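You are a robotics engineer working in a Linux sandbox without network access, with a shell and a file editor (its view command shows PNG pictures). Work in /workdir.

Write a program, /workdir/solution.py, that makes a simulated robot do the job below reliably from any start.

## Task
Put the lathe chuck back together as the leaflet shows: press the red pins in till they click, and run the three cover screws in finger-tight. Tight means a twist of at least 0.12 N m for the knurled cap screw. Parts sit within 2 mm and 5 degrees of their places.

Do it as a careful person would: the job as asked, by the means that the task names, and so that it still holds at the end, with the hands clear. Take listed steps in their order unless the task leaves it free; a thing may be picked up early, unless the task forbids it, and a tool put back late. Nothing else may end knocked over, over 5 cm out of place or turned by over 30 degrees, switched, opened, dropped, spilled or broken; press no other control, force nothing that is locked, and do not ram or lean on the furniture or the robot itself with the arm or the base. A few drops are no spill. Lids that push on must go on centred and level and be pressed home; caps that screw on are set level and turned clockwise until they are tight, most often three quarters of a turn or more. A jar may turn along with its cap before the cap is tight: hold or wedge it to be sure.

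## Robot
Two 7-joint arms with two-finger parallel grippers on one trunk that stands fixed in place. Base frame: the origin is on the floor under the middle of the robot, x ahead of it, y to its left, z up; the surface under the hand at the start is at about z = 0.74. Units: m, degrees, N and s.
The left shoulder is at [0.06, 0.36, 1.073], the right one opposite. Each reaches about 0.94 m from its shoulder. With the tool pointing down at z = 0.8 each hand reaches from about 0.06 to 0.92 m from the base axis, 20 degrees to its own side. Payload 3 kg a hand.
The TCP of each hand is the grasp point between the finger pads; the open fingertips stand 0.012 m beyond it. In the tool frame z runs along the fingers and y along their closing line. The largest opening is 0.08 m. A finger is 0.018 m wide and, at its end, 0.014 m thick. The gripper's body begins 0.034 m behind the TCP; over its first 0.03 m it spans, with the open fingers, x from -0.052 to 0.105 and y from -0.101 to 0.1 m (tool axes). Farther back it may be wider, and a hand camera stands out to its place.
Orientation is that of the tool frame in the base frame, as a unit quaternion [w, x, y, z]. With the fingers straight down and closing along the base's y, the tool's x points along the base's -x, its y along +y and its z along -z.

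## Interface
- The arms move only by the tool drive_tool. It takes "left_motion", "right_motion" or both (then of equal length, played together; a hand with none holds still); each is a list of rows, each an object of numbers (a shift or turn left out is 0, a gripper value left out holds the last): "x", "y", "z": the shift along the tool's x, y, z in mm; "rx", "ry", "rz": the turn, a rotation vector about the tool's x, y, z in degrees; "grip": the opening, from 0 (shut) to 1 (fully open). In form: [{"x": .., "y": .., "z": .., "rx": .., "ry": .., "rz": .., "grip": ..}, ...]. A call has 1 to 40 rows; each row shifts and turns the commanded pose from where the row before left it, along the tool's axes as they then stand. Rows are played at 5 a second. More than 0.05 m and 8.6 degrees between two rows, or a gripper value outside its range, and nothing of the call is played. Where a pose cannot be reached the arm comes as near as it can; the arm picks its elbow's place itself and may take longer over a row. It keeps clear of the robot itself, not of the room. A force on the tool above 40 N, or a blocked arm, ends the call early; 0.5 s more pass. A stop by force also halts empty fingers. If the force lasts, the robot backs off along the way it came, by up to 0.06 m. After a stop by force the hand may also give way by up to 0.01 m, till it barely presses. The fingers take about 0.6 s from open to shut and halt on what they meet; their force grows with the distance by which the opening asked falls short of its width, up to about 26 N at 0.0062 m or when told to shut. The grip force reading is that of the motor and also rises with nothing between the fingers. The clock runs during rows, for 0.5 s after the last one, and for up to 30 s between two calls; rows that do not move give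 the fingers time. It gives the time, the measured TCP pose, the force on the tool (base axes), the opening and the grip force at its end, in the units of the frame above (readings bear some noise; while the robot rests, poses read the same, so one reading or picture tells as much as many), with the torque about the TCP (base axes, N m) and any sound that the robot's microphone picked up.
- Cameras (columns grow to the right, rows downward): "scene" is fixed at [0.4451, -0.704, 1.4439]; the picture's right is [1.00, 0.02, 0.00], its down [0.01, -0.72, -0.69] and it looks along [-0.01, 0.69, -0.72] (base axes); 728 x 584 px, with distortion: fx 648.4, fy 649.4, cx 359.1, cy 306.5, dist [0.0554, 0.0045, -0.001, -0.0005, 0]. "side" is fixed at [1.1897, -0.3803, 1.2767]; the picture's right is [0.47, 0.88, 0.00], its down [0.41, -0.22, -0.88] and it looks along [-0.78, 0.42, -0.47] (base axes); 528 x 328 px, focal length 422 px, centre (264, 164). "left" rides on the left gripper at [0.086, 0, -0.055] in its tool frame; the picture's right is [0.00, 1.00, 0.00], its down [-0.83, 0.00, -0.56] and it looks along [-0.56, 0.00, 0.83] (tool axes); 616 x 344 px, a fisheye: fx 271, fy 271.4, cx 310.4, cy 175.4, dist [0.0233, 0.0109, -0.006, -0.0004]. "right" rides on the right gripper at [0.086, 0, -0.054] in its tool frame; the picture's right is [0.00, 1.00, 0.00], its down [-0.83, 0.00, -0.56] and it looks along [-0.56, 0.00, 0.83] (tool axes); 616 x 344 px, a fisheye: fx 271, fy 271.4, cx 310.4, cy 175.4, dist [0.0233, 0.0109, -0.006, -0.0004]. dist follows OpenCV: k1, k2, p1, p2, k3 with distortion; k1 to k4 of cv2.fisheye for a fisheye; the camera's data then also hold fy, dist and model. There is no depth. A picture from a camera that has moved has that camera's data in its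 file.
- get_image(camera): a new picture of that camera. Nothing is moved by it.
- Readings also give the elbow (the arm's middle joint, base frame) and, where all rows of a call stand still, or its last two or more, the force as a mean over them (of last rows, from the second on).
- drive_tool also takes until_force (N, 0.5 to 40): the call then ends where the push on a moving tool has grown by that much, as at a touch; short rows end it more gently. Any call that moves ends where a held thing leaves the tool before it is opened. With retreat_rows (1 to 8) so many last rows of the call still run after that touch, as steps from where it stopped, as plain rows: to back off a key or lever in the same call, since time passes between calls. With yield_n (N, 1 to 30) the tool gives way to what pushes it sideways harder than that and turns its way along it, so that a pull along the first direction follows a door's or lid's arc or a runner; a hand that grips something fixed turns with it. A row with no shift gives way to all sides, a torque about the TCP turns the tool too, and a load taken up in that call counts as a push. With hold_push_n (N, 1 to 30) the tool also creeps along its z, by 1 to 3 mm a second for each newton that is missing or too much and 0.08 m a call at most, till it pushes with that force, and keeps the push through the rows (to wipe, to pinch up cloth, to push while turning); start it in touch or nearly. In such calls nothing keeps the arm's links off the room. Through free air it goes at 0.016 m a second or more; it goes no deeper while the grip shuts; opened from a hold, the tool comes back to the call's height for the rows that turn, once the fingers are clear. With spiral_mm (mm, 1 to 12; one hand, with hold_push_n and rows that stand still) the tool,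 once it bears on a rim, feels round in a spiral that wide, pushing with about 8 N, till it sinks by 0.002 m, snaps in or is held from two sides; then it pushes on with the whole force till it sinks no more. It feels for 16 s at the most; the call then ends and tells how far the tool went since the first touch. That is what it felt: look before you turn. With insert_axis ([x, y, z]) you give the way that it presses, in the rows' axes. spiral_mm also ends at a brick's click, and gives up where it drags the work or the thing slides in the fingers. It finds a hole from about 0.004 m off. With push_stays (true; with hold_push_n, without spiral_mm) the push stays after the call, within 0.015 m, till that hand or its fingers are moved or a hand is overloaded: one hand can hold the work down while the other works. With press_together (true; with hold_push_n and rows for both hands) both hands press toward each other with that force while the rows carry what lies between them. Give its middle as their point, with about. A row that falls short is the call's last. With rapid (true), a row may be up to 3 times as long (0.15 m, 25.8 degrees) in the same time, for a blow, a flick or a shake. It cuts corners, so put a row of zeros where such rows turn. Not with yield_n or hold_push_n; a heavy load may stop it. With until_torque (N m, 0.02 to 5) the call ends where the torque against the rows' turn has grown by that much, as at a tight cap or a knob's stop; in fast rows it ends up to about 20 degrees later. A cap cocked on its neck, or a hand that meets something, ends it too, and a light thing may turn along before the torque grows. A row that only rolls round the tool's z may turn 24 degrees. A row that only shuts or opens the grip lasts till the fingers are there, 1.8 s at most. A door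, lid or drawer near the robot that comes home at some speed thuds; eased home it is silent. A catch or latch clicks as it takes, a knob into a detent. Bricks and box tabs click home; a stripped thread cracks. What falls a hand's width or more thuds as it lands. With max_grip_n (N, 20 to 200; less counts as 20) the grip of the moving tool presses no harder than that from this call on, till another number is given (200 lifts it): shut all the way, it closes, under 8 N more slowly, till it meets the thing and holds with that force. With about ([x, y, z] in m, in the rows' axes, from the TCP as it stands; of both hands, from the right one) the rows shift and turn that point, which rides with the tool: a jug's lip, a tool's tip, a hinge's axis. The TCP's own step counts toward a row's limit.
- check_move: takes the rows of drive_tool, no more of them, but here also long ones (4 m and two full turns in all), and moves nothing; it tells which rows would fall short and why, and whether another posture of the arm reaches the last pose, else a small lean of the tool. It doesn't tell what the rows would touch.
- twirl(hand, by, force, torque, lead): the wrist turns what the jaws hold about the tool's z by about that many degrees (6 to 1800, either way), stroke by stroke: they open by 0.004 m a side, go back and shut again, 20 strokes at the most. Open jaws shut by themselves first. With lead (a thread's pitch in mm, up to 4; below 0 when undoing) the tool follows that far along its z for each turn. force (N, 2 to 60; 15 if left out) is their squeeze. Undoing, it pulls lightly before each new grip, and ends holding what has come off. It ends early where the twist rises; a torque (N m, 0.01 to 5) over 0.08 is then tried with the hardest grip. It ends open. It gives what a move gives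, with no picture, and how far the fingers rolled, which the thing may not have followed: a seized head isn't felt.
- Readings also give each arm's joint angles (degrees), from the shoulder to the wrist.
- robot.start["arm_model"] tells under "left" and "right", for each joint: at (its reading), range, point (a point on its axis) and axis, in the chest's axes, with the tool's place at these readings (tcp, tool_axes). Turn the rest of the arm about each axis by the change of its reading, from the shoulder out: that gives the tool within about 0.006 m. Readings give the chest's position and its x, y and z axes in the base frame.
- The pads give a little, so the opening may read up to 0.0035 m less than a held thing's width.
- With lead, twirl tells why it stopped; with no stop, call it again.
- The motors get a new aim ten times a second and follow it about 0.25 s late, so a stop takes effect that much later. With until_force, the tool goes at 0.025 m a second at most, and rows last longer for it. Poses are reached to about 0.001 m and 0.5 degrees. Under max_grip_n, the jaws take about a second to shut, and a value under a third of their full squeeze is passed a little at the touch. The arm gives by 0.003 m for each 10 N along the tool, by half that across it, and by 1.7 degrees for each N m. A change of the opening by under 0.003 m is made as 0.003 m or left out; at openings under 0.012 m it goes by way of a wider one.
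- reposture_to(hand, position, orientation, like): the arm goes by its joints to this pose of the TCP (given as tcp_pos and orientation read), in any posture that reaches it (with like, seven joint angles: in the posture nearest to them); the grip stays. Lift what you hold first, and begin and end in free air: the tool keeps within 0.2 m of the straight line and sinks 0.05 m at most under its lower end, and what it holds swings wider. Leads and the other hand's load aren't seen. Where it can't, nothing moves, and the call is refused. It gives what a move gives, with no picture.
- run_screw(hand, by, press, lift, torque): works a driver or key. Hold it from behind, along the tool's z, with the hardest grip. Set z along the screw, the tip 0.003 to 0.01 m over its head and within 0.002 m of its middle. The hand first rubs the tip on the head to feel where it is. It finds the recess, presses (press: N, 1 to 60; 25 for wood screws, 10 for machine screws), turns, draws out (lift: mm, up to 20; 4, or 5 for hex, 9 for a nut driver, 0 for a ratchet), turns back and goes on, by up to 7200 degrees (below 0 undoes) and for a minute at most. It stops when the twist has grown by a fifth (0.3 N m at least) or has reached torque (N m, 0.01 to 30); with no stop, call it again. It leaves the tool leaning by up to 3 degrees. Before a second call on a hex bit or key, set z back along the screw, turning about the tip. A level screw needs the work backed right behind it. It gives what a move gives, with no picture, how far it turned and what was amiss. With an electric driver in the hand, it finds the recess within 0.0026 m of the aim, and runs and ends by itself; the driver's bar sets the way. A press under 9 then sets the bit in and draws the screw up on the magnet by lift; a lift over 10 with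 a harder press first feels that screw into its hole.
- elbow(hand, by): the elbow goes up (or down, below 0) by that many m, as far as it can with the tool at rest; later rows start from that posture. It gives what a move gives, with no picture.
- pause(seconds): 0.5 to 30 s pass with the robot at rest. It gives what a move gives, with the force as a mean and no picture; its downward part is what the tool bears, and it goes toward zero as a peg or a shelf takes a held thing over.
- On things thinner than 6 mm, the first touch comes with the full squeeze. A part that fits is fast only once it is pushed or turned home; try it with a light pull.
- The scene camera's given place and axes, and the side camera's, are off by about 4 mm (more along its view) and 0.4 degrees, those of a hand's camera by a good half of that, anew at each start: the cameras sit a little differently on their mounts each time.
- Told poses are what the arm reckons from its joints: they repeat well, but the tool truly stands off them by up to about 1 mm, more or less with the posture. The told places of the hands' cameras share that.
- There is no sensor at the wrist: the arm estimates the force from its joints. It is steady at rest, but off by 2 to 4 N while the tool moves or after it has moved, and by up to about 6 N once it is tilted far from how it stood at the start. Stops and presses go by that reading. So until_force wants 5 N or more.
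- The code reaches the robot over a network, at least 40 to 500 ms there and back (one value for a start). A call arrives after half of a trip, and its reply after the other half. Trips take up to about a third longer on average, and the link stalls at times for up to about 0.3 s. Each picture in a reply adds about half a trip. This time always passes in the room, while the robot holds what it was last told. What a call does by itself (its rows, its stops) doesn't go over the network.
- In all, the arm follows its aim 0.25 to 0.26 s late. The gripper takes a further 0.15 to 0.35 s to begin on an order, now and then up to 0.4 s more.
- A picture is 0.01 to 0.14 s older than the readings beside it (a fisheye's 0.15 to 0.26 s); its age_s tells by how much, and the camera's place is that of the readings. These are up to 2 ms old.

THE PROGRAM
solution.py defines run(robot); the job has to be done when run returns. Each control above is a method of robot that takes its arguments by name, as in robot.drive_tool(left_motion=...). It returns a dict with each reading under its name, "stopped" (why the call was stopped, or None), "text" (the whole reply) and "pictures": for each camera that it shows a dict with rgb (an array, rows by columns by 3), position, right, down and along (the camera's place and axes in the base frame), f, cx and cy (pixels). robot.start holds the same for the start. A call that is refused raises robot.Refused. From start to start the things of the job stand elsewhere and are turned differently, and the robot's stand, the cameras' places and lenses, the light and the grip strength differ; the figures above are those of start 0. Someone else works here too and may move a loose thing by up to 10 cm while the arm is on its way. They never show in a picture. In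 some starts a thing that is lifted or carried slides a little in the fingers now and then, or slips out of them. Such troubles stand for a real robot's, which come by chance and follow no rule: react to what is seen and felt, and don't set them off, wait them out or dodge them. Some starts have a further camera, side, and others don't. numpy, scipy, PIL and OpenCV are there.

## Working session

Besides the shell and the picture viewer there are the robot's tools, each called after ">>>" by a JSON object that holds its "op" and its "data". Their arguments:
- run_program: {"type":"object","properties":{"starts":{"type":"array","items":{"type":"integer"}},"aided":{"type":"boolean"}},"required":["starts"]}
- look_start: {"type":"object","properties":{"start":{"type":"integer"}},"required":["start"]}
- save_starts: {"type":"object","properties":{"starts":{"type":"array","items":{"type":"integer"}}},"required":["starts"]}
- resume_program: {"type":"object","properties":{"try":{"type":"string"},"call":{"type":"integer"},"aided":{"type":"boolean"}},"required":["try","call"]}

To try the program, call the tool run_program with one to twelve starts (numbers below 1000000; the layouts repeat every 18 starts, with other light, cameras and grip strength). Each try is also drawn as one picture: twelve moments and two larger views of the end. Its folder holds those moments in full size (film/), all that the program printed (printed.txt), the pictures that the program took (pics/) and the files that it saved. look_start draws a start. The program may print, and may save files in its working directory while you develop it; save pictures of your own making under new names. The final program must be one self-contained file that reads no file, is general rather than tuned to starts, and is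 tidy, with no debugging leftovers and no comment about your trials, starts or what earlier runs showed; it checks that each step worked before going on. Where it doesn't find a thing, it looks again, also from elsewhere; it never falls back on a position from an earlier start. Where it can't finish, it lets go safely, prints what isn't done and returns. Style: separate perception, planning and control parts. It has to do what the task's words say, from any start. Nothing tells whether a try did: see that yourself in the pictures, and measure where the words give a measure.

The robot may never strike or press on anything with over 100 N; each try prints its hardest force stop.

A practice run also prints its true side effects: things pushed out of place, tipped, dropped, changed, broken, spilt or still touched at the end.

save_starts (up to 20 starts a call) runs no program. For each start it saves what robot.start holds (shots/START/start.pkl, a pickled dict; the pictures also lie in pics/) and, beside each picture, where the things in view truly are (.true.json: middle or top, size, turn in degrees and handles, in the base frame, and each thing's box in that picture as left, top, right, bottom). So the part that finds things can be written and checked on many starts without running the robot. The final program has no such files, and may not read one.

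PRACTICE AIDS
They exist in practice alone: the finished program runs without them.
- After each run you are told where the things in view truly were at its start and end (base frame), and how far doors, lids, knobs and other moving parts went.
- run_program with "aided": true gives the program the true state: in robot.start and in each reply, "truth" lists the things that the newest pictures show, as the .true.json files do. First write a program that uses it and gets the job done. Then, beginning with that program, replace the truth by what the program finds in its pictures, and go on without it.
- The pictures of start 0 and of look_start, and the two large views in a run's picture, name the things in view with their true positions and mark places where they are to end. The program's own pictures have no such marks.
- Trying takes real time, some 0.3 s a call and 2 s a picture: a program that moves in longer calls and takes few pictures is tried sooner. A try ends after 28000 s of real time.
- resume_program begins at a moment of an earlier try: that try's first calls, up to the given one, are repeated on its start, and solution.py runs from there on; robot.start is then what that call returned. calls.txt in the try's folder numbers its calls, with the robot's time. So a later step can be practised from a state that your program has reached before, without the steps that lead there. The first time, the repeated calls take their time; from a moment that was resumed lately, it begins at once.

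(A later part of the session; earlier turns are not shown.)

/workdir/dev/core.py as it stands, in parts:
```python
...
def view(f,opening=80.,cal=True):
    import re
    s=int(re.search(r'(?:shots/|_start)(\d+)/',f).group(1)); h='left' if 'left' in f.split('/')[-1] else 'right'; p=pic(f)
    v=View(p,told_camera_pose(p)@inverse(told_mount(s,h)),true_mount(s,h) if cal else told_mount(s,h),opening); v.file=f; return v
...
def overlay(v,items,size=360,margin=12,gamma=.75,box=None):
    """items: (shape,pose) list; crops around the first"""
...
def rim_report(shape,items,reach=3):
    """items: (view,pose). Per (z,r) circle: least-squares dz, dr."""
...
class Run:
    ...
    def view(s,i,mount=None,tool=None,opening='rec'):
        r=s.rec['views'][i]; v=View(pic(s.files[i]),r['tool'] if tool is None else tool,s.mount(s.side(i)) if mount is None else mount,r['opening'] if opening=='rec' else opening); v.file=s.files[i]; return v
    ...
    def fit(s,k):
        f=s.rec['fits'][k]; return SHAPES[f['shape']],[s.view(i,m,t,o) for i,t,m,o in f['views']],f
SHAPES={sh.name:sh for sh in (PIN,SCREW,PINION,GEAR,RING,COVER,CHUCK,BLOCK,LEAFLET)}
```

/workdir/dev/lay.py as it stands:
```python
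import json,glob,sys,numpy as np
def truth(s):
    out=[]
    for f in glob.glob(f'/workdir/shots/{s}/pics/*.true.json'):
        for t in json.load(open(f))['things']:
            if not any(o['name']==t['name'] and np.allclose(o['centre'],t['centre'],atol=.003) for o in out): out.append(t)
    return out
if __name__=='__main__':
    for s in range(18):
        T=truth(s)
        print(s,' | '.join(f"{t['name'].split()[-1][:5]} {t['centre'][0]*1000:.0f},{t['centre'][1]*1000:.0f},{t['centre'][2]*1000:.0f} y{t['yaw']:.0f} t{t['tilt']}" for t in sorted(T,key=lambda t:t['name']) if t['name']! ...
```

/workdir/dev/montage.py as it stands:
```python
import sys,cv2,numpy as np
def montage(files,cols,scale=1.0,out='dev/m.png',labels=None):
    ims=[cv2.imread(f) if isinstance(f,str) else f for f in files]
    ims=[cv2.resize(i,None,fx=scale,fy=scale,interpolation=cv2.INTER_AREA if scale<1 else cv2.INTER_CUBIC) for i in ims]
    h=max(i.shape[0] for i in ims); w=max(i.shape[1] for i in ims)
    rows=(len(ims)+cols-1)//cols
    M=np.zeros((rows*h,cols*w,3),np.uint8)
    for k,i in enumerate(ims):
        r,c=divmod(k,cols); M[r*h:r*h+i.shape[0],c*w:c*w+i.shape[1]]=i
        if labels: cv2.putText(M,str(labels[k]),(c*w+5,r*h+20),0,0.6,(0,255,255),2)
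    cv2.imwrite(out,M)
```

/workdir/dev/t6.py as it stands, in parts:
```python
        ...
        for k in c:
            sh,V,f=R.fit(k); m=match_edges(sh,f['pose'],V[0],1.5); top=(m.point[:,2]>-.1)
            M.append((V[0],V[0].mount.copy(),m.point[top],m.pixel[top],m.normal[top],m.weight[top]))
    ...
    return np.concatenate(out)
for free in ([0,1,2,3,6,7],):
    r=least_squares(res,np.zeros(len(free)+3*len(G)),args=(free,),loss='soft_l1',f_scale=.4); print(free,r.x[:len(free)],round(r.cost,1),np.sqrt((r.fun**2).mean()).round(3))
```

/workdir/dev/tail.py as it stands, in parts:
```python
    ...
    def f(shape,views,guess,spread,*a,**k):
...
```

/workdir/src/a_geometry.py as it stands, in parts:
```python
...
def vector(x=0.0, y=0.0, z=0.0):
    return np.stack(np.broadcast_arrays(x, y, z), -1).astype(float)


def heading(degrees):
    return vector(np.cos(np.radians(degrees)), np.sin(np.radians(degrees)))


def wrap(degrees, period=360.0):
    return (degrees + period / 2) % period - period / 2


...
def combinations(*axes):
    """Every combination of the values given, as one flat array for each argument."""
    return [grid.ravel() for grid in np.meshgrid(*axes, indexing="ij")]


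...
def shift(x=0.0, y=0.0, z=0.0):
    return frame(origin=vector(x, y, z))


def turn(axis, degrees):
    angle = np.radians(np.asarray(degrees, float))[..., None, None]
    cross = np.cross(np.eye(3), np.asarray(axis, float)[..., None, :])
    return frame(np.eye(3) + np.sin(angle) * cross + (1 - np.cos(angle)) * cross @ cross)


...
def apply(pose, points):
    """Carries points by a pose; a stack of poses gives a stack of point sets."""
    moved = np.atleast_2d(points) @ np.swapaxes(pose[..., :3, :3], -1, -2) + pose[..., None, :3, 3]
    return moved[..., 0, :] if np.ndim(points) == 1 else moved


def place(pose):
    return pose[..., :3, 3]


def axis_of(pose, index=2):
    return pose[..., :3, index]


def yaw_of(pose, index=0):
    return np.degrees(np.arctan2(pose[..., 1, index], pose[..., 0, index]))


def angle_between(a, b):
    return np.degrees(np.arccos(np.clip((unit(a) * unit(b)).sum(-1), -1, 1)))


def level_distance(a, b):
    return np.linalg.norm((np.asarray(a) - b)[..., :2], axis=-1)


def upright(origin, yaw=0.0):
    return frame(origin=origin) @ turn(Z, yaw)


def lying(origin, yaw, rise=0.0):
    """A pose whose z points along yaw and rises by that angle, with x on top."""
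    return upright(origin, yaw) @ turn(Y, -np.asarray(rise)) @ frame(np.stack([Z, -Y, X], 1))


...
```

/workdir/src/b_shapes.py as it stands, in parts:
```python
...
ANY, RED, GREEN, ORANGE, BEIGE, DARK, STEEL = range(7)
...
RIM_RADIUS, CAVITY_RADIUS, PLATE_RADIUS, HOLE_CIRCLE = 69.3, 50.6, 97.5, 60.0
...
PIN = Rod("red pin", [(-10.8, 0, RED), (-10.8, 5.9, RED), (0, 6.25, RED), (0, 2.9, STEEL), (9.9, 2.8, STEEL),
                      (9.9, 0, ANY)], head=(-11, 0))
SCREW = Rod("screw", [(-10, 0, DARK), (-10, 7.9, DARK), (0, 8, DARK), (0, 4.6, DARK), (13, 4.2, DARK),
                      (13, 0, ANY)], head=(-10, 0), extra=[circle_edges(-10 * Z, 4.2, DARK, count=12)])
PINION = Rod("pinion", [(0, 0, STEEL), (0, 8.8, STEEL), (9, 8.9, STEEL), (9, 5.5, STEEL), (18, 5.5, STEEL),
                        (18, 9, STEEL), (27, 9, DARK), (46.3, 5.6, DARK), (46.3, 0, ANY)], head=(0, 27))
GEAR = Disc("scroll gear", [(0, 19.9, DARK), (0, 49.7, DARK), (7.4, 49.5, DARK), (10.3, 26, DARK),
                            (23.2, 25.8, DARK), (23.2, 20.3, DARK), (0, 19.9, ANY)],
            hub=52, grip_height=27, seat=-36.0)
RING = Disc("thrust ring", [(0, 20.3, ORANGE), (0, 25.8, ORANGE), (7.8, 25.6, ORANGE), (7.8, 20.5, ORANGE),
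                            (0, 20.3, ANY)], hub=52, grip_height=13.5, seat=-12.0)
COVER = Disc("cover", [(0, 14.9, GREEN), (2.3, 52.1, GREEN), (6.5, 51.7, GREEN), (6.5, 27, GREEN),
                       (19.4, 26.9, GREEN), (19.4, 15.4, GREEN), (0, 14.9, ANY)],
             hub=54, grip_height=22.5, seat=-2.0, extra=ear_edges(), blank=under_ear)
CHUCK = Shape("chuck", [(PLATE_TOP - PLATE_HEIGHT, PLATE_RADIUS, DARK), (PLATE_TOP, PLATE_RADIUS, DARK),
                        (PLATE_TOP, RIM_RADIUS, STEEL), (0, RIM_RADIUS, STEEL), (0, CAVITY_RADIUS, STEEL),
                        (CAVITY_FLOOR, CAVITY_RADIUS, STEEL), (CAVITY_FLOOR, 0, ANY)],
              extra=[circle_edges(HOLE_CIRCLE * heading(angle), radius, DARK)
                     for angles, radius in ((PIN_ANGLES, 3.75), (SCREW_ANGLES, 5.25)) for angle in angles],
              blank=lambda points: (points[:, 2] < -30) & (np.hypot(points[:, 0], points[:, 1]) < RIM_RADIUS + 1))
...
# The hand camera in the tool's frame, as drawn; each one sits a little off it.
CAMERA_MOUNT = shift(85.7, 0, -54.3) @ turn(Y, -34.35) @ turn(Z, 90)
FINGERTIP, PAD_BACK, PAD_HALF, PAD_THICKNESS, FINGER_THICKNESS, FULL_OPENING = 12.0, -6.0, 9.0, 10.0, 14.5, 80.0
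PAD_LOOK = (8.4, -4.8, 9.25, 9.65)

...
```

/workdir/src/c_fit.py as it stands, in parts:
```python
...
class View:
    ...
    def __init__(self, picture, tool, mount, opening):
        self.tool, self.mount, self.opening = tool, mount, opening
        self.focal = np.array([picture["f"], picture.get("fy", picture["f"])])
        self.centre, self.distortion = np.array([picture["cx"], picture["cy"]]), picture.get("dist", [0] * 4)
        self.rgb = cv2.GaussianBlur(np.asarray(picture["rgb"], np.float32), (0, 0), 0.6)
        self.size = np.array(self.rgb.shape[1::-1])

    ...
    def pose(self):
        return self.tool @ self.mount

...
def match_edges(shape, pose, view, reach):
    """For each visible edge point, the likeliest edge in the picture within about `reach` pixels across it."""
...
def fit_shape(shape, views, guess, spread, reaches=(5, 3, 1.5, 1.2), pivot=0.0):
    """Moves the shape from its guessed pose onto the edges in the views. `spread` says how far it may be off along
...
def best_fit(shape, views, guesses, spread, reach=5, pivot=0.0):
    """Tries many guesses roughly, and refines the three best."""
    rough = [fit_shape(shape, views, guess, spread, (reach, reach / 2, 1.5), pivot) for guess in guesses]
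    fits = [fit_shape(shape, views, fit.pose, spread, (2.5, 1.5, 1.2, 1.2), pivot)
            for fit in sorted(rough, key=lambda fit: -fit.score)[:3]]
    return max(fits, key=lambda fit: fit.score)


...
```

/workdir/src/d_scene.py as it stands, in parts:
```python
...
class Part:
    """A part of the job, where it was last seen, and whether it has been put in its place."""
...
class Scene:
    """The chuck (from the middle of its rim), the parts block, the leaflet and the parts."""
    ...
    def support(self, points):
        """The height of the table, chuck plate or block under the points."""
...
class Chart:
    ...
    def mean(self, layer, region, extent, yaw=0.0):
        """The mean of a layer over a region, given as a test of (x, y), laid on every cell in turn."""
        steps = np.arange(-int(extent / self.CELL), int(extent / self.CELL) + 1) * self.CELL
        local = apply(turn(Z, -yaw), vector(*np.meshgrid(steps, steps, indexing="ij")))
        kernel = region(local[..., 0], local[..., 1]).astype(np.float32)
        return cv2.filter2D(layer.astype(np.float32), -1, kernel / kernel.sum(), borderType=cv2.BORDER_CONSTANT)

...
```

```bash
cd /workdir && python - <<'E'
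p='src/b_shapes.py'; s=open(p).read()
s=s.replace("(0, RIM_RADIUS, STEEL), (0, CAVITY_RADIUS, STEEL)","(0, RIM_RADIUS, STEEL), (-0.9, CAVITY_RADIUS, STEEL)")
s=s.replace("turn(Y, -34.35)","turn(Y, -34.2)")
open(p,'w').write(s)
p='dev/t6.py'; s=open(p).read()
s=s.replace("sh,V,f=R.fit(k); m=match_edges(sh,f['pose'],V[0],1.5); top=(m.point[:,2]>-.1)","sh,V,f=R.fit(k); V=[R.view(f['views'][0][0])]; V[0].centre=V[0].centre; g=fit_shape(CHUCK,V,f['pose'],(3,3,3,.01,.01,2)); m=match_edges(sh,g.pose,V[0],1.5); top=(m.point[:,2]>-1)")
s=s.replace("for free in ([0,1,2,3,6,7],):","for free in ([0,1,2],[0,1,2,3],[0,1,2,3,6]):")
open(p,'w').write(s)
E
python dev/t6.py; sed -i 's/np.array(\[picture\["cx"\], picture\["cy"\]\]), picture/np.array([picture["cx"], picture["cy"]]) - 0.5, picture/' src/c_fit.py; python dev/t6.py
```

```text
[0, 1, 2] [-0.26  0.17 -0.04] 633.5 0.348
[0, 1, 2, 3] [ 0.14  0.17  0.28 -0.17] 624.6 0.345
[0, 1, 2, 3, 6] [  0.14   0.17   0.28  -0.17 -13.97] 624.6 0.345
[0, 1, 2] [-0.15  0.09  0.02] 617.9 0.343
[0, 1, 2, 3] [ 0.06  0.09  0.19 -0.09] 615.3 0.342
[0, 1, 2, 3, 6] [ 0.06  0.09  0.19 -0.09  5.98] 615.3 0.342
```

```bash
cd /workdir && sed -i 's/turn(Y, -34.2)/turn(Y, -34.27)/; s/PAD_LOOK = (8.4,/PAD_LOOK = (8.35,/' src/b_shapes.py && cat > src/e_close.py <<'E'
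# ======================================================================================================
# Perception: close looks at single things
# ======================================================================================================

def resting_flat(scene, shape, pose):
    """The pose laid level on what is under it, if it is nearly so already; else None."""
    centre = apply(pose, shape.middle * Z)
    if isinstance(shape, Disc):
        rest, tilt, height = scene.support(centre[None])[0], angle_between(axis_of(pose), Z), pose[2, 3]
        level = upright(vector(*pose[:2, 3], rest), yaw_of(pose))
    else:
        head = apply(pose, np.mean(shape.head) * Z)
        rest, tilt = scene.support(head[None])[0] + shape.radius, abs(90 - angle_between(axis_of(pose), Z))
        height, level = head[2], lying(vector(*centre[:2], rest), yaw_of(pose, 2)) @ shift(z=-shape.middle)
    return level if tilt < 9 and abs(height - rest) < 3 else None


def rod_guesses(scene, shape, spot):
    """Ways in which a rod may lie or stand where it was seen."""
    yaw, rise = combinations(np.arange(0, 360, 30), (0, 35, -25))
    yaw, rise = np.r_[yaw, 0], np.r_[rise, 90]
    centre = vector(*spot[:2], scene.support(spot[None])[0] + shape.radius + 3 * np.abs(np.sin(np.radians(rise))))
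    return lying(centre, yaw, rise) @ shift(z=-shape.middle)


def locate_rod(scene, part, views):
    shape = part.shape
    return best_fit(shape, views, rod_guesses(scene, shape, part.centre), (4, 6, 6, 20, 15, 0.01), reach=7,
                    pivot=shape.middle)
E
cat > dev/t7.py <<'E'
from core import *
NM={'red pin':'retaining','screw':'screw','pinion':'pinion','scroll gear':'gear','thrust ring':'ring','cover':'cover'}
def cases(kinds):
    for s in (5,6,8,9,11,16):
        R=Run(f'015_start{s}'); S=R.rec['scene']; sc=Scene(); sc.chuck,sc.block,sc.leaflet=S['chuck'],S['block'],S['leaflet']; sc.parts=[Part(SHAPES[n],p) for n,p in S['parts']]
        for k,side,mt,ids in R.rec['looks']:
            p=sc.parts[k]
            if p.shape in kinds:
                T=[t for t in truth(s) if NM[p.shape.name] in t['name']]; t=min(T,key=lambda t:level_distance(1000*np.array(t['centre']),p.centre))
                yield s,sc,p,[R.view(i) for i in ids],t
if __name__=='__main__':
  out=[]
  for s,sc,p,V,t in cases((PIN,SCREW)):
    t0=time.time(); f=locate_rod(sc,p,V); c=1000*np.array(t['centre']); fl=resting_flat(sc,p.shape,f.pose)
    print(s,p.shape.name[-5:],'seen',np.round(p.centre-c,0),'fit',np.round(apply(f.pose,p.shape.middle*Z)-c,1),'yaw %.0f rise %.0f (%d)'%(wrap(yaw_of(f.pose,2)-t['yaw'],90),90-angle_between(axis_of(f.pose),Z),t['tilt']-90),'sc %.2f'%f.score,'flat' if fl is not None else '','t %.1f'%(time.time()-t0))
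    out+=[overlay(v,[(p.shape,f.pose)],size=160,margin=14) for v in V]
  montage(out,12,1,'dev/m1.png')
E
python dev/t7.py
```

```text
5 d pin seen [-6.  1.  1.] fit [-3.1  2.   1.5] yaw 6 rise -35 (0) sc 0.36  t 0.5
5 d pin seen [-7.  2.  1.] fit [-9.1  4.5  1.1] yaw 1 rise 1 (0) sc 0.34 flat t 0.5
5 d pin seen [ 4. -2.  1.] fit [ 2.1 -0.7  0.5] yaw 8 rise -35 (0) sc 0.29  t 0.5
5 screw seen [-2.  3.  0.] fit [0.2 0.2 0.7] yaw -17 rise -17 (-18) sc 0.51  t 0.5
5 screw seen [-0. -2. -1.] fit [-0.3 -0.4  0.5] yaw 1 rise 3 (0) sc 0.43 flat t 0.5
5 screw seen [-2. -6. -1.] fit [-0.4 -0.2  0.3] yaw -1 rise -2 (0) sc 0.58 flat t 0.5
6 d pin seen [ 4. -4.  1.] fit [ 0.8 -0.7  2.6] yaw -0 rise 4 (0) sc 0.39 flat t 0.5
6 d pin seen [-6.  0.  1.] fit [-6.8  1.7 -1.7] yaw -8 rise -54 (0) sc 0.31  t 0.4
6 d pin seen [0. 4. 1.] fit [0.2 0.7 0.7] yaw 2 rise -6 (0) sc 0.41 flat t 0.4
6 screw seen [-1. -1. -1.] fit [0.2 0.3 0.9] yaw 0 rise -1 (0) sc 0.46 flat t 0.5
6 screw seen [ 2. -2. -1.] fit [ 1.5  0.9 -0.3] yaw 1 rise 3 (0) sc 0.38 flat t 0.5
6 screw seen [-5. -6. -1.] fit [-2.1 -5.3  3.3] yaw -41 rise 48 (0) sc 0.22  t 0.5
8 d pin seen [-4.  4.  1.] fit [-2.9  9.   0.4] yaw 2 rise 0 (0) sc 0.36 flat t 0.5
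8 d pin seen [ 4. -4.  1.] fit [ 1.9 -0.8  0.1] yaw -1 rise -34 (0) sc 0.30  t 0.5
8 screw seen [-3. -2. -1.] fit [-0.5  0.   1.2] yaw 2 rise -1 (0) sc 0.49 flat t 0.5
8 screw seen [ 0.  0. -1.] fit [-0.8  0.1  1.4] yaw -1 rise 5 (0) sc 0.45 flat t 0.5
8 screw seen [-3. -6. -1.] fit [-3.1 -2.9  6.2] yaw 43 rise 46 (0) sc 0.33  t 0.5
8 d pin seen [-0.  2.  1.] fit [0.1 0.6 1. ] yaw -1 rise -2 (0) sc 0.47 flat t 0.4
9 d pin seen [2. 0. 1.] fit [-0.8 -0.   0.7] yaw 1 rise 1 (0) sc 0.44 flat t 0.4
9 d pin seen [-3. -4.  1.] fit [-0.6 -0.5  0. ] yaw 5 rise -23 (0) sc 0.33  t 0.4
9 screw seen [-6.  0. -1.] fit [-0.8  0.9  0.3] yaw 0 rise 0 (0) sc 0.44 flat t 0.5
9 screw seen [-2. -3. -4.] fit [-0.6 -3.   0.9] yaw 44 rise 69 (90) sc 0.30  t 0.5
9 screw seen [-1.  4. -5.] fit [-0.7 -0.1  0.3] yaw -20 rise 32 (34) sc 0.37  t 0.5
9 d pin seen [-6.  4.  1.] fit [-6.4  2.1 -0.4] yaw 4 rise -38 (0) sc 0.32  t 0.4
11 d pin seen [ 6. -2.  1.] fit [ 9.8 -3.8  1.6] yaw -1 rise 0 (0) sc 0.30 flat t 0.4
11 d pin seen [-4.  0.  1.] fit [0.8 0.2 1.1] yaw -1 rise 1 (0) sc 0.48 flat t 0.4
11 d pin seen [0. 6. 1.] fit [3.2 7.8 1.2] yaw -25 rise -21 (0) sc 0.30  t 0.4
11 screw seen [ 2. -1. -1.] fit [0.2 0.2 1.8] yaw -0 rise -0 (0) sc 0.44 flat t 0.5
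11 screw seen [ 6.  1. -1.] fit [ 1.1 -0.1  1.7] yaw -1 rise 0 (0) sc 0.41 flat t 0.5
11 screw seen [ 0. -0. -1.] fit [0.6 0.3 1.5] yaw 1 rise 0 (0) sc 0.47 flat t 0.5
16 d pin seen [-4.  4.  1.] fit [-3.3  4.2  1.4] yaw 41 rise -25 (0) sc 0.01  t 0.4
16 d pin seen [4. 2. 1.] fit [ 1.5 -0.7  2.2] yaw -2 rise -10 (0) sc 0.47  t 0.5
16 d pin seen [-3. -7. -4.] fit [-1.1 -7.4 -4.7] yaw 23 rise -38 (36) sc 0.36  t 0.5
16 screw seen [-4. -4. -1.] fit [-1.  -1.6  2.4] yaw -3 rise -6 (0) sc 0.30  t 0.5
16 screw seen [ 2.  2. -1.] fit [ 0.1 -0.3  1.4] yaw 2 rise 1 (0) sc 0.46 flat t 0.5
16 screw seen [-2.  1. -1.] fit [ 0.3 -0.5  1.6] yaw -2 rise 2 (0) sc 0.50 flat t 0.5
```

View /workdir/dev/m1.png

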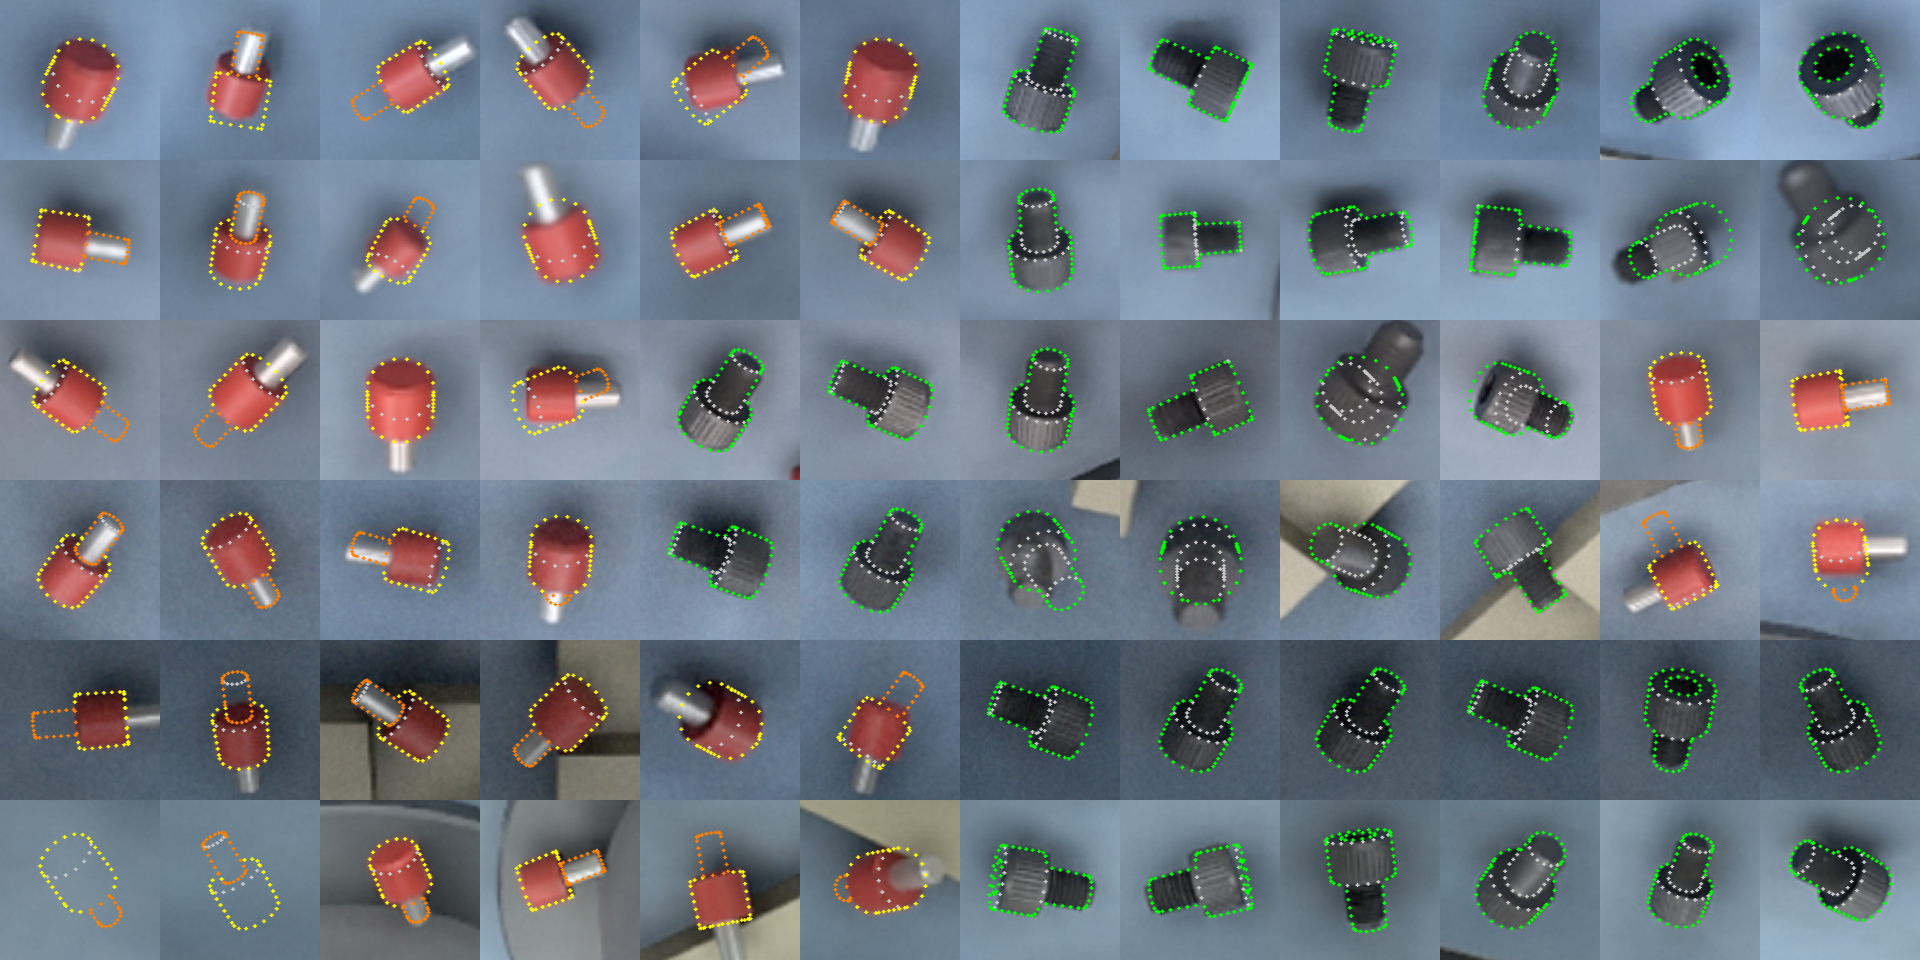

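```bash
cd /workdir && python - <<'E'
p='src/e_close.py'; s=open(p).read()
s=s[:s.index("def rod_guesses")]+'''def locate_rod(scene, part, views):
    """Finds the head first, then tries every way in which the rod may point from there."""
    shape, spread = part.shape, (4, 4, 4, 15, 15, 0.01)
    head = np.mean(shape.head)
    seen = vector(*part.centre[:2], scene.support(part.centre[None])[0] + shape.radius)
    x, y, yaw = combinations((-5, 0, 5), (-5, 0, 5), range(0, 360, 90))
    rough = best_fit(shape, views, lying(seen + vector(x, y), yaw + 45 * (x != y)) @ shift(z=-head), spread, 6, head)
    yaw, rise = combinations(range(0, 360, 20), (0, 30, -25, 55))
    ways = lying(apply(rough.pose, head * Z), np.r_[yaw, 0], np.r_[rise, 90]) @ shift(z=-head)
    return best_fit(shape, views, np.concatenate([ways, [rough.pose]]), spread, 3.5, head)
'''
open(p,'w').write(s)
E
python dev/t7.py
```

```text
5 d pin seen [-6.  1.  1.] fit [-0.7  0.2  0.9] yaw 1 rise 2 (0) sc 0.50 flat t 1.2
5 d pin seen [-7.  2.  1.] fit [-0.5  0.3  0.8] yaw -1 rise -1 (0) sc 0.46 flat t 1.2
5 d pin seen [ 4. -2.  1.] fit [-0.1  0.1  0.9] yaw 0 rise -2 (0) sc 0.49 flat t 1.2
5 screw seen [-2.  3.  0.] fit [0.2 0.2 0.7] yaw -17 rise -17 (-18) sc 0.50  t 1.3
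5 screw seen [-0. -2. -1.] fit [-0.1 -0.6  0.5] yaw -1 rise 2 (0) sc 0.45 flat t 1.5
5 screw seen [-2. -6. -1.] fit [-0.3 -0.2  0.4] yaw -1 rise -2 (0) sc 0.58 flat t 1.3
6 d pin seen [ 4. -4.  1.] fit [ 0.7 -0.2  0.7] yaw 1 rise -0 (0) sc 0.42 flat t 1.3
6 d pin seen [-6.  0.  1.] fit [ 0.1 -0.3  1.1] yaw -4 rise 3 (0) sc 0.40 flat t 1.3
6 d pin seen [0. 4. 1.] fit [0.1 0.5 0.7] yaw 2 rise -4 (0) sc 0.40 flat t 1.4
6 screw seen [-1. -1. -1.] fit [0.  0.6 0.6] yaw -2 rise -3 (0) sc 0.46 flat t 1.5
6 screw seen [ 2. -2. -1.] fit [ 1.4  0.8 -0.1] yaw 1 rise 1 (0) sc 0.38 flat t 1.5
6 screw seen [-5. -6. -1.] fit [-0.5  0.3  0.7] yaw 1 rise -4 (0) sc 0.37 flat t 1.5
8 d pin seen [-4.  4.  1.] fit [ 0.3 -0.1  0.4] yaw -1 rise -1 (0) sc 0.49 flat t 1.4
8 d pin seen [ 4. -4.  1.] fit [-0.1 -0.   0.7] yaw 3 rise 2 (0) sc 0.50 flat t 1.4
8 screw seen [-3. -2. -1.] fit [-6.1 -3.7  7.7] yaw 40 rise 56 (0) sc 0.25  t 1.4
8 screw seen [ 0.  0. -1.] fit [-0.8  0.   1.4] yaw -1 rise 5 (0) sc 0.46 flat t 1.4
8 screw seen [-3. -6. -1.] fit [0.  0.3 0.9] yaw -0 rise 0 (0) sc 0.49 flat t 1.5
8 d pin seen [-0.  2.  1.] fit [0.1 0.6 1. ] yaw -1 rise -2 (0) sc 0.47 flat t 1.5
9 d pin seen [2. 0. 1.] fit [-0.8 -0.   0.7] yaw 1 rise 1 (0) sc 0.44 flat t 1.4
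9 d pin seen [-3. -4.  1.] fit [0.1 0.6 0.7] yaw -1 rise -3 (0) sc 0.47 flat t 1.3
9 screw seen [-6.  0. -1.] fit [-0.8  1.   0.1] yaw 1 rise -1 (0) sc 0.45 flat t 1.3
9 screw seen [-2. -3. -4.] fit [-0.2  0.6  1.4] yaw -9 rise 87 (90) sc 0.31  t 1.3
9 screw seen [-1.  4. -5.] fit [-0.7 -0.1  0.4] yaw -20 rise 32 (34) sc 0.37  t 1.3
9 d pin seen [-6.  4.  1.] fit [-0.1  0.4  1.1] yaw -2 rise 3 (0) sc 0.53 flat t 1.2
11 d pin seen [ 6. -2.  1.] fit [0.9 0.4 1.4] yaw -2 rise -0 (0) sc 0.47 flat t 1.2
11 d pin seen [-4.  0.  1.] fit [0.7 0.2 1.2] yaw -1 rise 0 (0) sc 0.48 flat t 1.2
11 d pin seen [0. 6. 1.] fit [0.2 0.5 2. ] yaw -1 rise 1 (0) sc 0.47 flat t 1.2
11 screw seen [ 2. -1. -1.] fit [0.2 0.2 1.8] yaw -0 rise -0 (0) sc 0.44 flat t 1.3
11 screw seen [ 6.  1. -1.] fit [ 1.1 -0.1  1.7] yaw -1 rise 1 (0) sc 0.42 flat t 1.3
11 screw seen [ 0. -0. -1.] fit [0.6 0.3 1.6] yaw 1 rise 1 (0) sc 0.47 flat t 1.3
16 d pin seen [-4.  4.  1.] fit [-13.7   8.9   0.3] yaw -19 rise -0 (0) sc 0.01 flat t 1.3
16 d pin seen [4. 2. 1.] fit [ 1.3 -0.7  2.1] yaw -2 rise -8 (0) sc 0.46 flat t 1.3
16 d pin seen [-3. -7. -4.] fit [ 0.7 -0.2  1.1] yaw 26 rise 37 (36) sc 0.48  t 1.3
16 screw seen [-4. -4. -1.] fit [ 0.2 -0.7  1.9] yaw 0 rise -0 (0) sc 0.46 flat t 1.4
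16 screw seen [ 2.  2. -1.] fit [ 0.1 -0.3  1.5] yaw 2 rise 1 (0) sc 0.47 flat t 1.3
16 screw seen [-2.  1. -1.] fit [ 0.3 -0.6  1.8] yaw -2 rise 5 (0) sc 0.49 flat t 1.4
```

View /workdir/dev/m1.png

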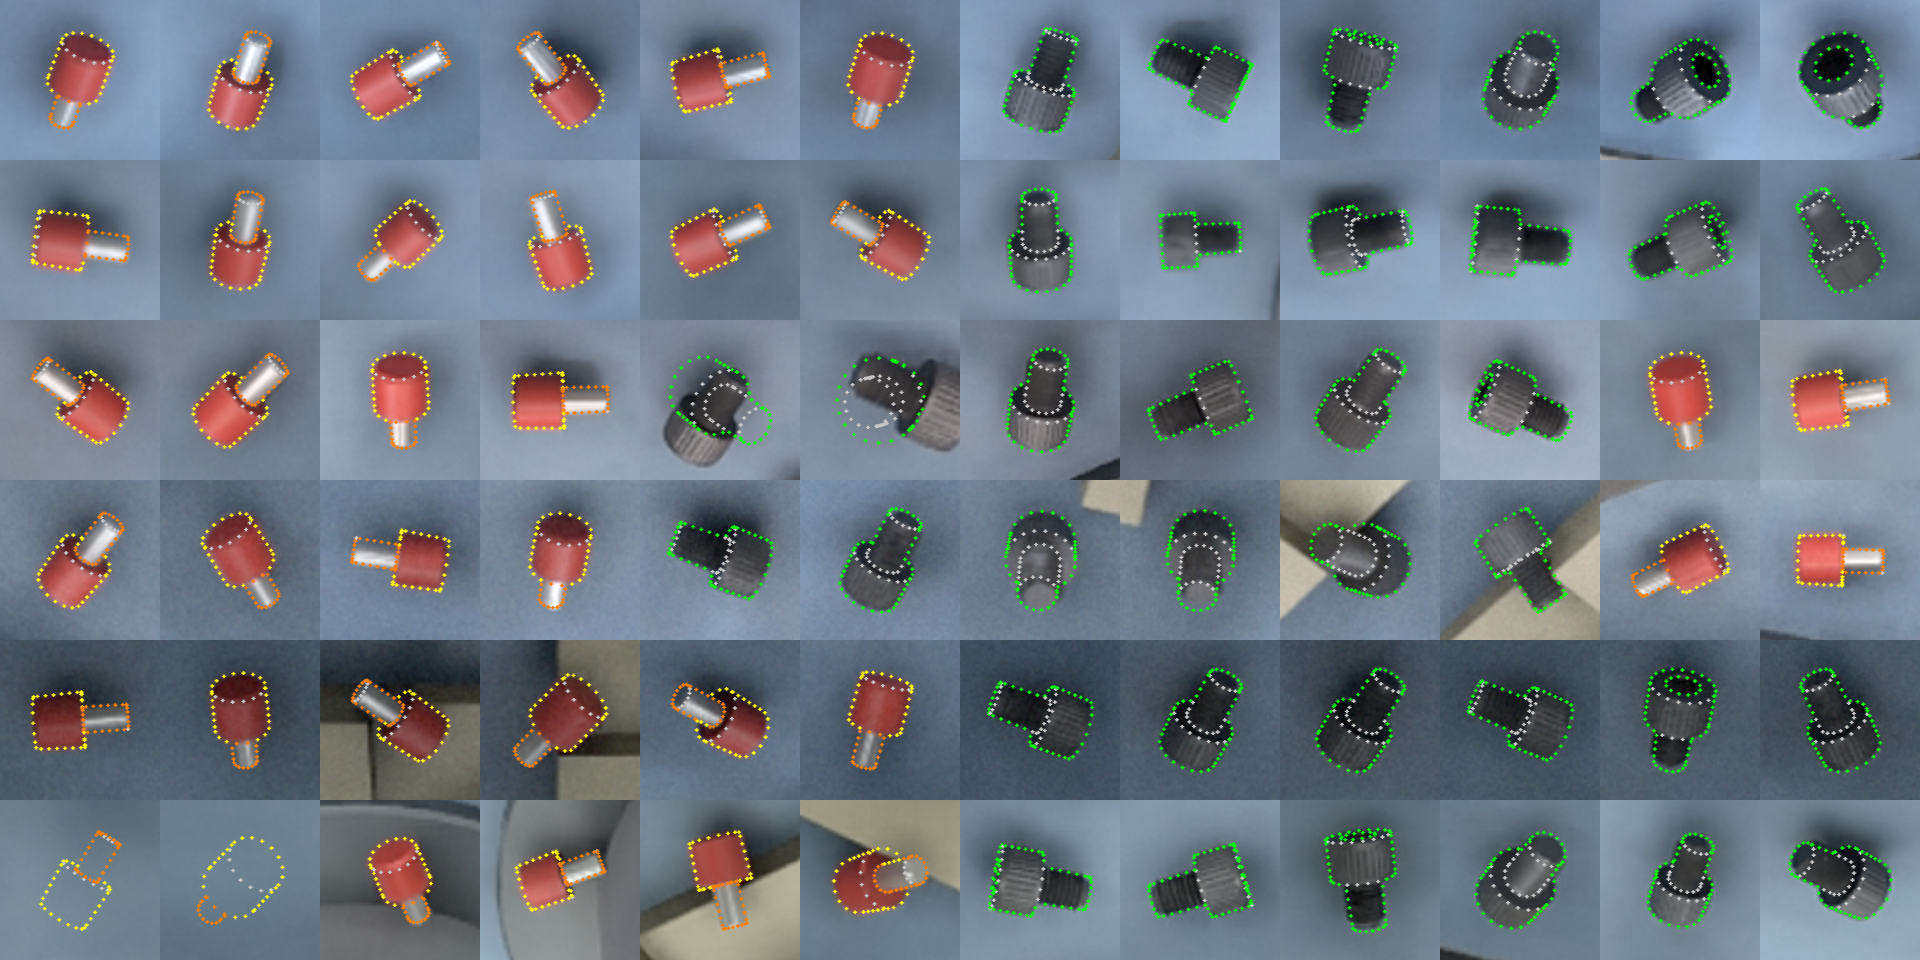

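```bash
cd /workdir && python - <<'E'
p='src/e_close.py'; s=open(p).read()
s=s[:s.index("def locate_rod")]+'''def locate_rod(scene, part, views):
    """Finds the head first, then tries every way in which the rod may point from there."""
    shape, spread, head = part.shape, (4, 4, 4, 15, 15, 0.01), np.mean(part.shape.head)
    seen = vector(*part.centre[:2], scene.support(part.centre[None])[0] + shape.radius)
    spots = seen + np.vstack([np.zeros(3), 5 * heading(np.arange(0, 360, 60)), 9.5 * heading(np.arange(30, 360, 60))])
    spot, yaw = combinations(range(len(spots)), range(0, 360, 36))
    guesses = np.concatenate([lying(spots[spot], yaw + 14 * spot) @ shift(z=-head), [part.pose]])
    rough = best_fit(shape, views, guesses, spread, 6, head)
    yaw, rise = combinations(range(0, 360, 20), (0, 30, -25, 55))
    guesses = lying(apply(rough.pose, head * Z), np.r_[yaw, 0], np.r_[rise, 90]) @ shift(z=-head)
    return best_fit(shape, views, np.concatenate([guesses, [rough.pose]]), spread, 3.5, head)


def locate_disc(part, views):
    nudges = np.vstack([np.zeros(3), 6 * heading(np.arange(0, 360, 60))])
    nudge, yaw = combinations(range(len(nudges)), range(0, 120, 10) if part.shape is COVER else [0])
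    return best_fit(part.shape, views, part.pose @ upright(nudges[nudge], yaw), (4, 4, 3, 3, 3, 5), 6)
'''
open(p,'w').write(s)
E
cat > dev/t8.py <<'E'
from t7 import *
out=[]; IT={}
for s,sc,p,V,t in cases((GEAR,RING,COVER,PINION,SCREW,PIN)):
    t0=time.time(); f=locate_disc(p,V) if isinstance(p.shape,Disc) else locate_rod(sc,p,V); c=1000*np.array(t['centre'])
    if f.score>.25: IT.setdefault(p.shape,[]).extend((v,f.pose) for v in V)
    if p.shape in (PIN,SCREW):
        if np.linalg.norm(apply(f.pose,p.shape.middle*Z)-c)>2.5: print('BAD',s,p.shape.name,f.score)
        continue
    if p.shape is PINION: print(s,'pinion',np.round(apply(f.pose,23.15*Z)-c,1),'yaw %.1f rise %.1f'%(wrap(yaw_of(f.pose,2)-t['yaw']-90),90-angle_between(axis_of(f.pose),Z)),'sc %.2f'%f.score,'t %.1f'%(time.time()-t0))
    else: print(s,p.shape.name[-5:],np.round(place(f.pose)-[*c[:2],740],1),'yaw %.1f tilt %.1f'%(wrap(yaw_of(f.pose)-t['yaw'],30),angle_between(axis_of(f.pose),Z)),'sc %.2f'%f.score,'t %.1f'%(time.time()-t0))
    if s in (5,11): out+=[overlay(v,[(p.shape,f.pose)],size=300,margin=10) for v in V]
for sh,it in IT.items(): rim_report(sh,it,2)
montage(out,6,1,'dev/m1.png')
E
python dev/t8.py
```

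```text
5  gear [ 0.3 -0.   1.4] yaw -1.7 tilt 0.6 sc 0.41 t 0.3
5 pinion [-1.4 -0.5  0.1] yaw -0.5 rise -0.6 sc 0.25 t 3.3
5 pinion [-0.5  0.2 -0.2] yaw -0.8 rise -1.0 sc 0.25 t 3.4
5 pinion [-1.   0.1  0.1] yaw -0.6 rise -0.7 sc 0.26 t 3.3
5  ring [-0.3 -0.   1.1] yaw -4.1 tilt 0.0 sc 0.59 t 0.2
5 cover [-0.4 -8.3  1.4] yaw -0.2 tilt 0.1 sc 0.39 t 3.0
6 pinion [-0.3 -0.1 -0.4] yaw -0.3 rise 0.4 sc 0.21 t 3.8
6 pinion [-0.3 -0.   0.3] yaw 0.0 rise 0.0 sc 0.29 t 3.5
6 pinion [-0.  -0.2 -0. ] yaw 0.2 rise 0.7 sc 0.31 t 3.6
6  gear [-0.5 -0.5  1.5] yaw -10.8 tilt 0.5 sc 0.43 t 0.3
6  ring [-0.1  0.4  1.2] yaw 1.8 tilt 0.2 sc 0.60 t 0.2
6 cover [-6.8 -5.2  1.1] yaw -0.0 tilt 0.5 sc 0.37 t 3.0
8 pinion [-0.6  0.2 -0.6] yaw -0.7 rise 0.1 sc 0.30 t 3.6
8 pinion [-1.1  0.  -0.1] yaw -0.1 rise -0.4 sc 0.27 t 3.5
8 pinion [ 0.  -0.1 -0.2] yaw -0.6 rise -0.6 sc 0.28 t 3.6
8  gear [ 0.2 -0.1  3. ] yaw -10.1 tilt 0.2 sc 0.39 t 0.3
8  ring [-0.4  0.9  0.6] yaw -10.9 tilt 0.1 sc 0.54 t 0.2
8 cover [7.7 2.8 1.5] yaw 0.5 tilt 0.3 sc 0.37 t 2.8
9 pinion [-1.2 -0.3  0.7] yaw -0.3 rise -0.7 sc 0.30 t 3.2
9 pinion [-0.5  0.3 -0. ] yaw -0.2 rise -0.7 sc 0.28 t 3.3
9 pinion [-0.6 -0.3  0.7] yaw -0.4 rise 0.0 sc 0.29 t 3.2
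9  gear [-0.1 -0.6  1.4] yaw -9.7 tilt 0.4 sc 0.45 t 0.3
9 cover [ 6.6 -5.2  0.5] yaw -0.1 tilt 0.4 sc 0.39 t 2.6
11 pinion [ 0.6 -0.1  0.6] yaw -0.2 rise 0.5 sc 0.27 t 3.0
11 pinion [-0.   0.1  0.2] yaw -0.4 rise -0.1 sc 0.28 t 3.0
11 pinion [0.2 0.1 0.5] yaw -0.4 rise 0.2 sc 0.29 t 3.0
11  gear [ 0.1 -0.3  1.7] yaw -11.1 tilt 0.6 sc 0.44 t 0.3
11  ring [-0.1 -0.4  0.6] yaw -8.7 tilt 0.3 sc 0.63 t 0.2
11 cover [-1.5 -8.6  1. ] yaw -0.4 tilt 0.3 sc 0.39 t 2.6
16 pinion [-0.1 -0.2  0.3] yaw -0.8 rise 0.1 sc 0.28 t 3.1
16 pinion [ 0.3 -0.4  0.9] yaw -1.2 rise 1.1 sc 0.37 t 3.0
16 pinion [ 0.6 -0.1  0.5] yaw -1.0 rise 1.2 sc 0.39 t 3.1
BAD 16 red pin 0.012868588434346948
BAD 16 red pin 0.4532071694781594
16  gear [ 0.2 -0.1  1.3] yaw 2.6 tilt 0.1 sc 0.40 t 0.3
16  ring [-0.3  0.4  0.7] yaw -9.0 tilt 0.4 sc 0.54 t 0.2
16 cover [-2.6  8.2  1.4] yaw 0.5 tilt 0.4 sc 0.36 t 2.2
   scroll gear (0.0, 19.9) -> [-0.39 20.14] n 520 w 0.32
   scroll gear (0.0, 49.7) -> [ 0.5  49.65] n 313 w 0.36
   scroll gear (7.4, 49.5) -> [ 7.57 49.25] n 864 w 0.26
   scroll gear (10.3, 26.0) -> [ 9.66 25.84] n 335 w 0.08
   scroll gear (23.2, 20.3) -> [22.49 20.39] n 600 w 0.07
   scroll gear (23.2, 25.8) -> [22.67 25.57] n 768 w 0.06
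   pinion (0.0, 8.8) -> [0.36 8.75] n 620 w 0.05
   pinion (9.0, 5.5) -> [8.39 4.66] n 59 w 0.04
   pinion (9.0, 8.9) -> [9.07 8.65] n 387 w 0.09
   pinion (18.0, 5.5) -> [18.46  4.13] n 200 w 0.04
   pinion (18.0, 9.0) -> [17.92  8.82] n 495 w 0.07
   pinion (27.0, 9.0) -> [27.02  8.93] n 341 w 0.41
   pinion (46.3, 5.6) -> [46.36  5.4 ] n 267 w 0.19
   red pin (-10.8, 5.9) -> [-10.71   5.69] n 376 w 0.29
   red pin (0.0, 2.9) -> [-0.03  2.8 ] n 161 w 0.44
   red pin (0.0, 6.25) -> [-0.02  6.01] n 376 w 0.28
   red pin (9.9, 2.8) -> [9.69 2.8 ] n 396 w 0.14
   screw (-10.0, 7.9) -> [-9.86  7.92] n 441 w 0.32
   screw (0.0, 4.6) -> [-0.21  4.62] n 189 w 0.05
   screw (0.0, 8.0) -> [0.02 8.04] n 496 w 0.23
   screw (13.0, 4.2) -> [12.72  3.92] n 468 w 0.21
   thrust ring (0.0, 20.3) -> [-0.13 20.44] n 516 w 0.41
   thrust ring (0.0, 25.8) -> [ 0.07 25.8 ] n 282 w 0.41
   thrust ring (7.8, 20.5) -> [ 7.59 20.43] n 510 w 0.24
   thrust ring (7.8, 25.6) -> [ 7.77 25.57] n 640 w 0.28
   cover (0.0, 14.9) -> [ 0.46 14.62] n 364 w 0.28
   cover (2.3, 52.1) -> [ 2.63 52.2 ] n 249 w 0.25
   cover (6.5, 27.0) -> [ 7.4 26.9] n 341 w 0.07
   cover (6.5, 51.7) -> [ 6.92 51.4 ] n 648 w 0.12
   cover (19.4, 15.4) -> [18.67 15.13] n 456 w 0.19
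   cover (19.4, 26.9) -> [18.31 26.85] n 804 w 0.03
```

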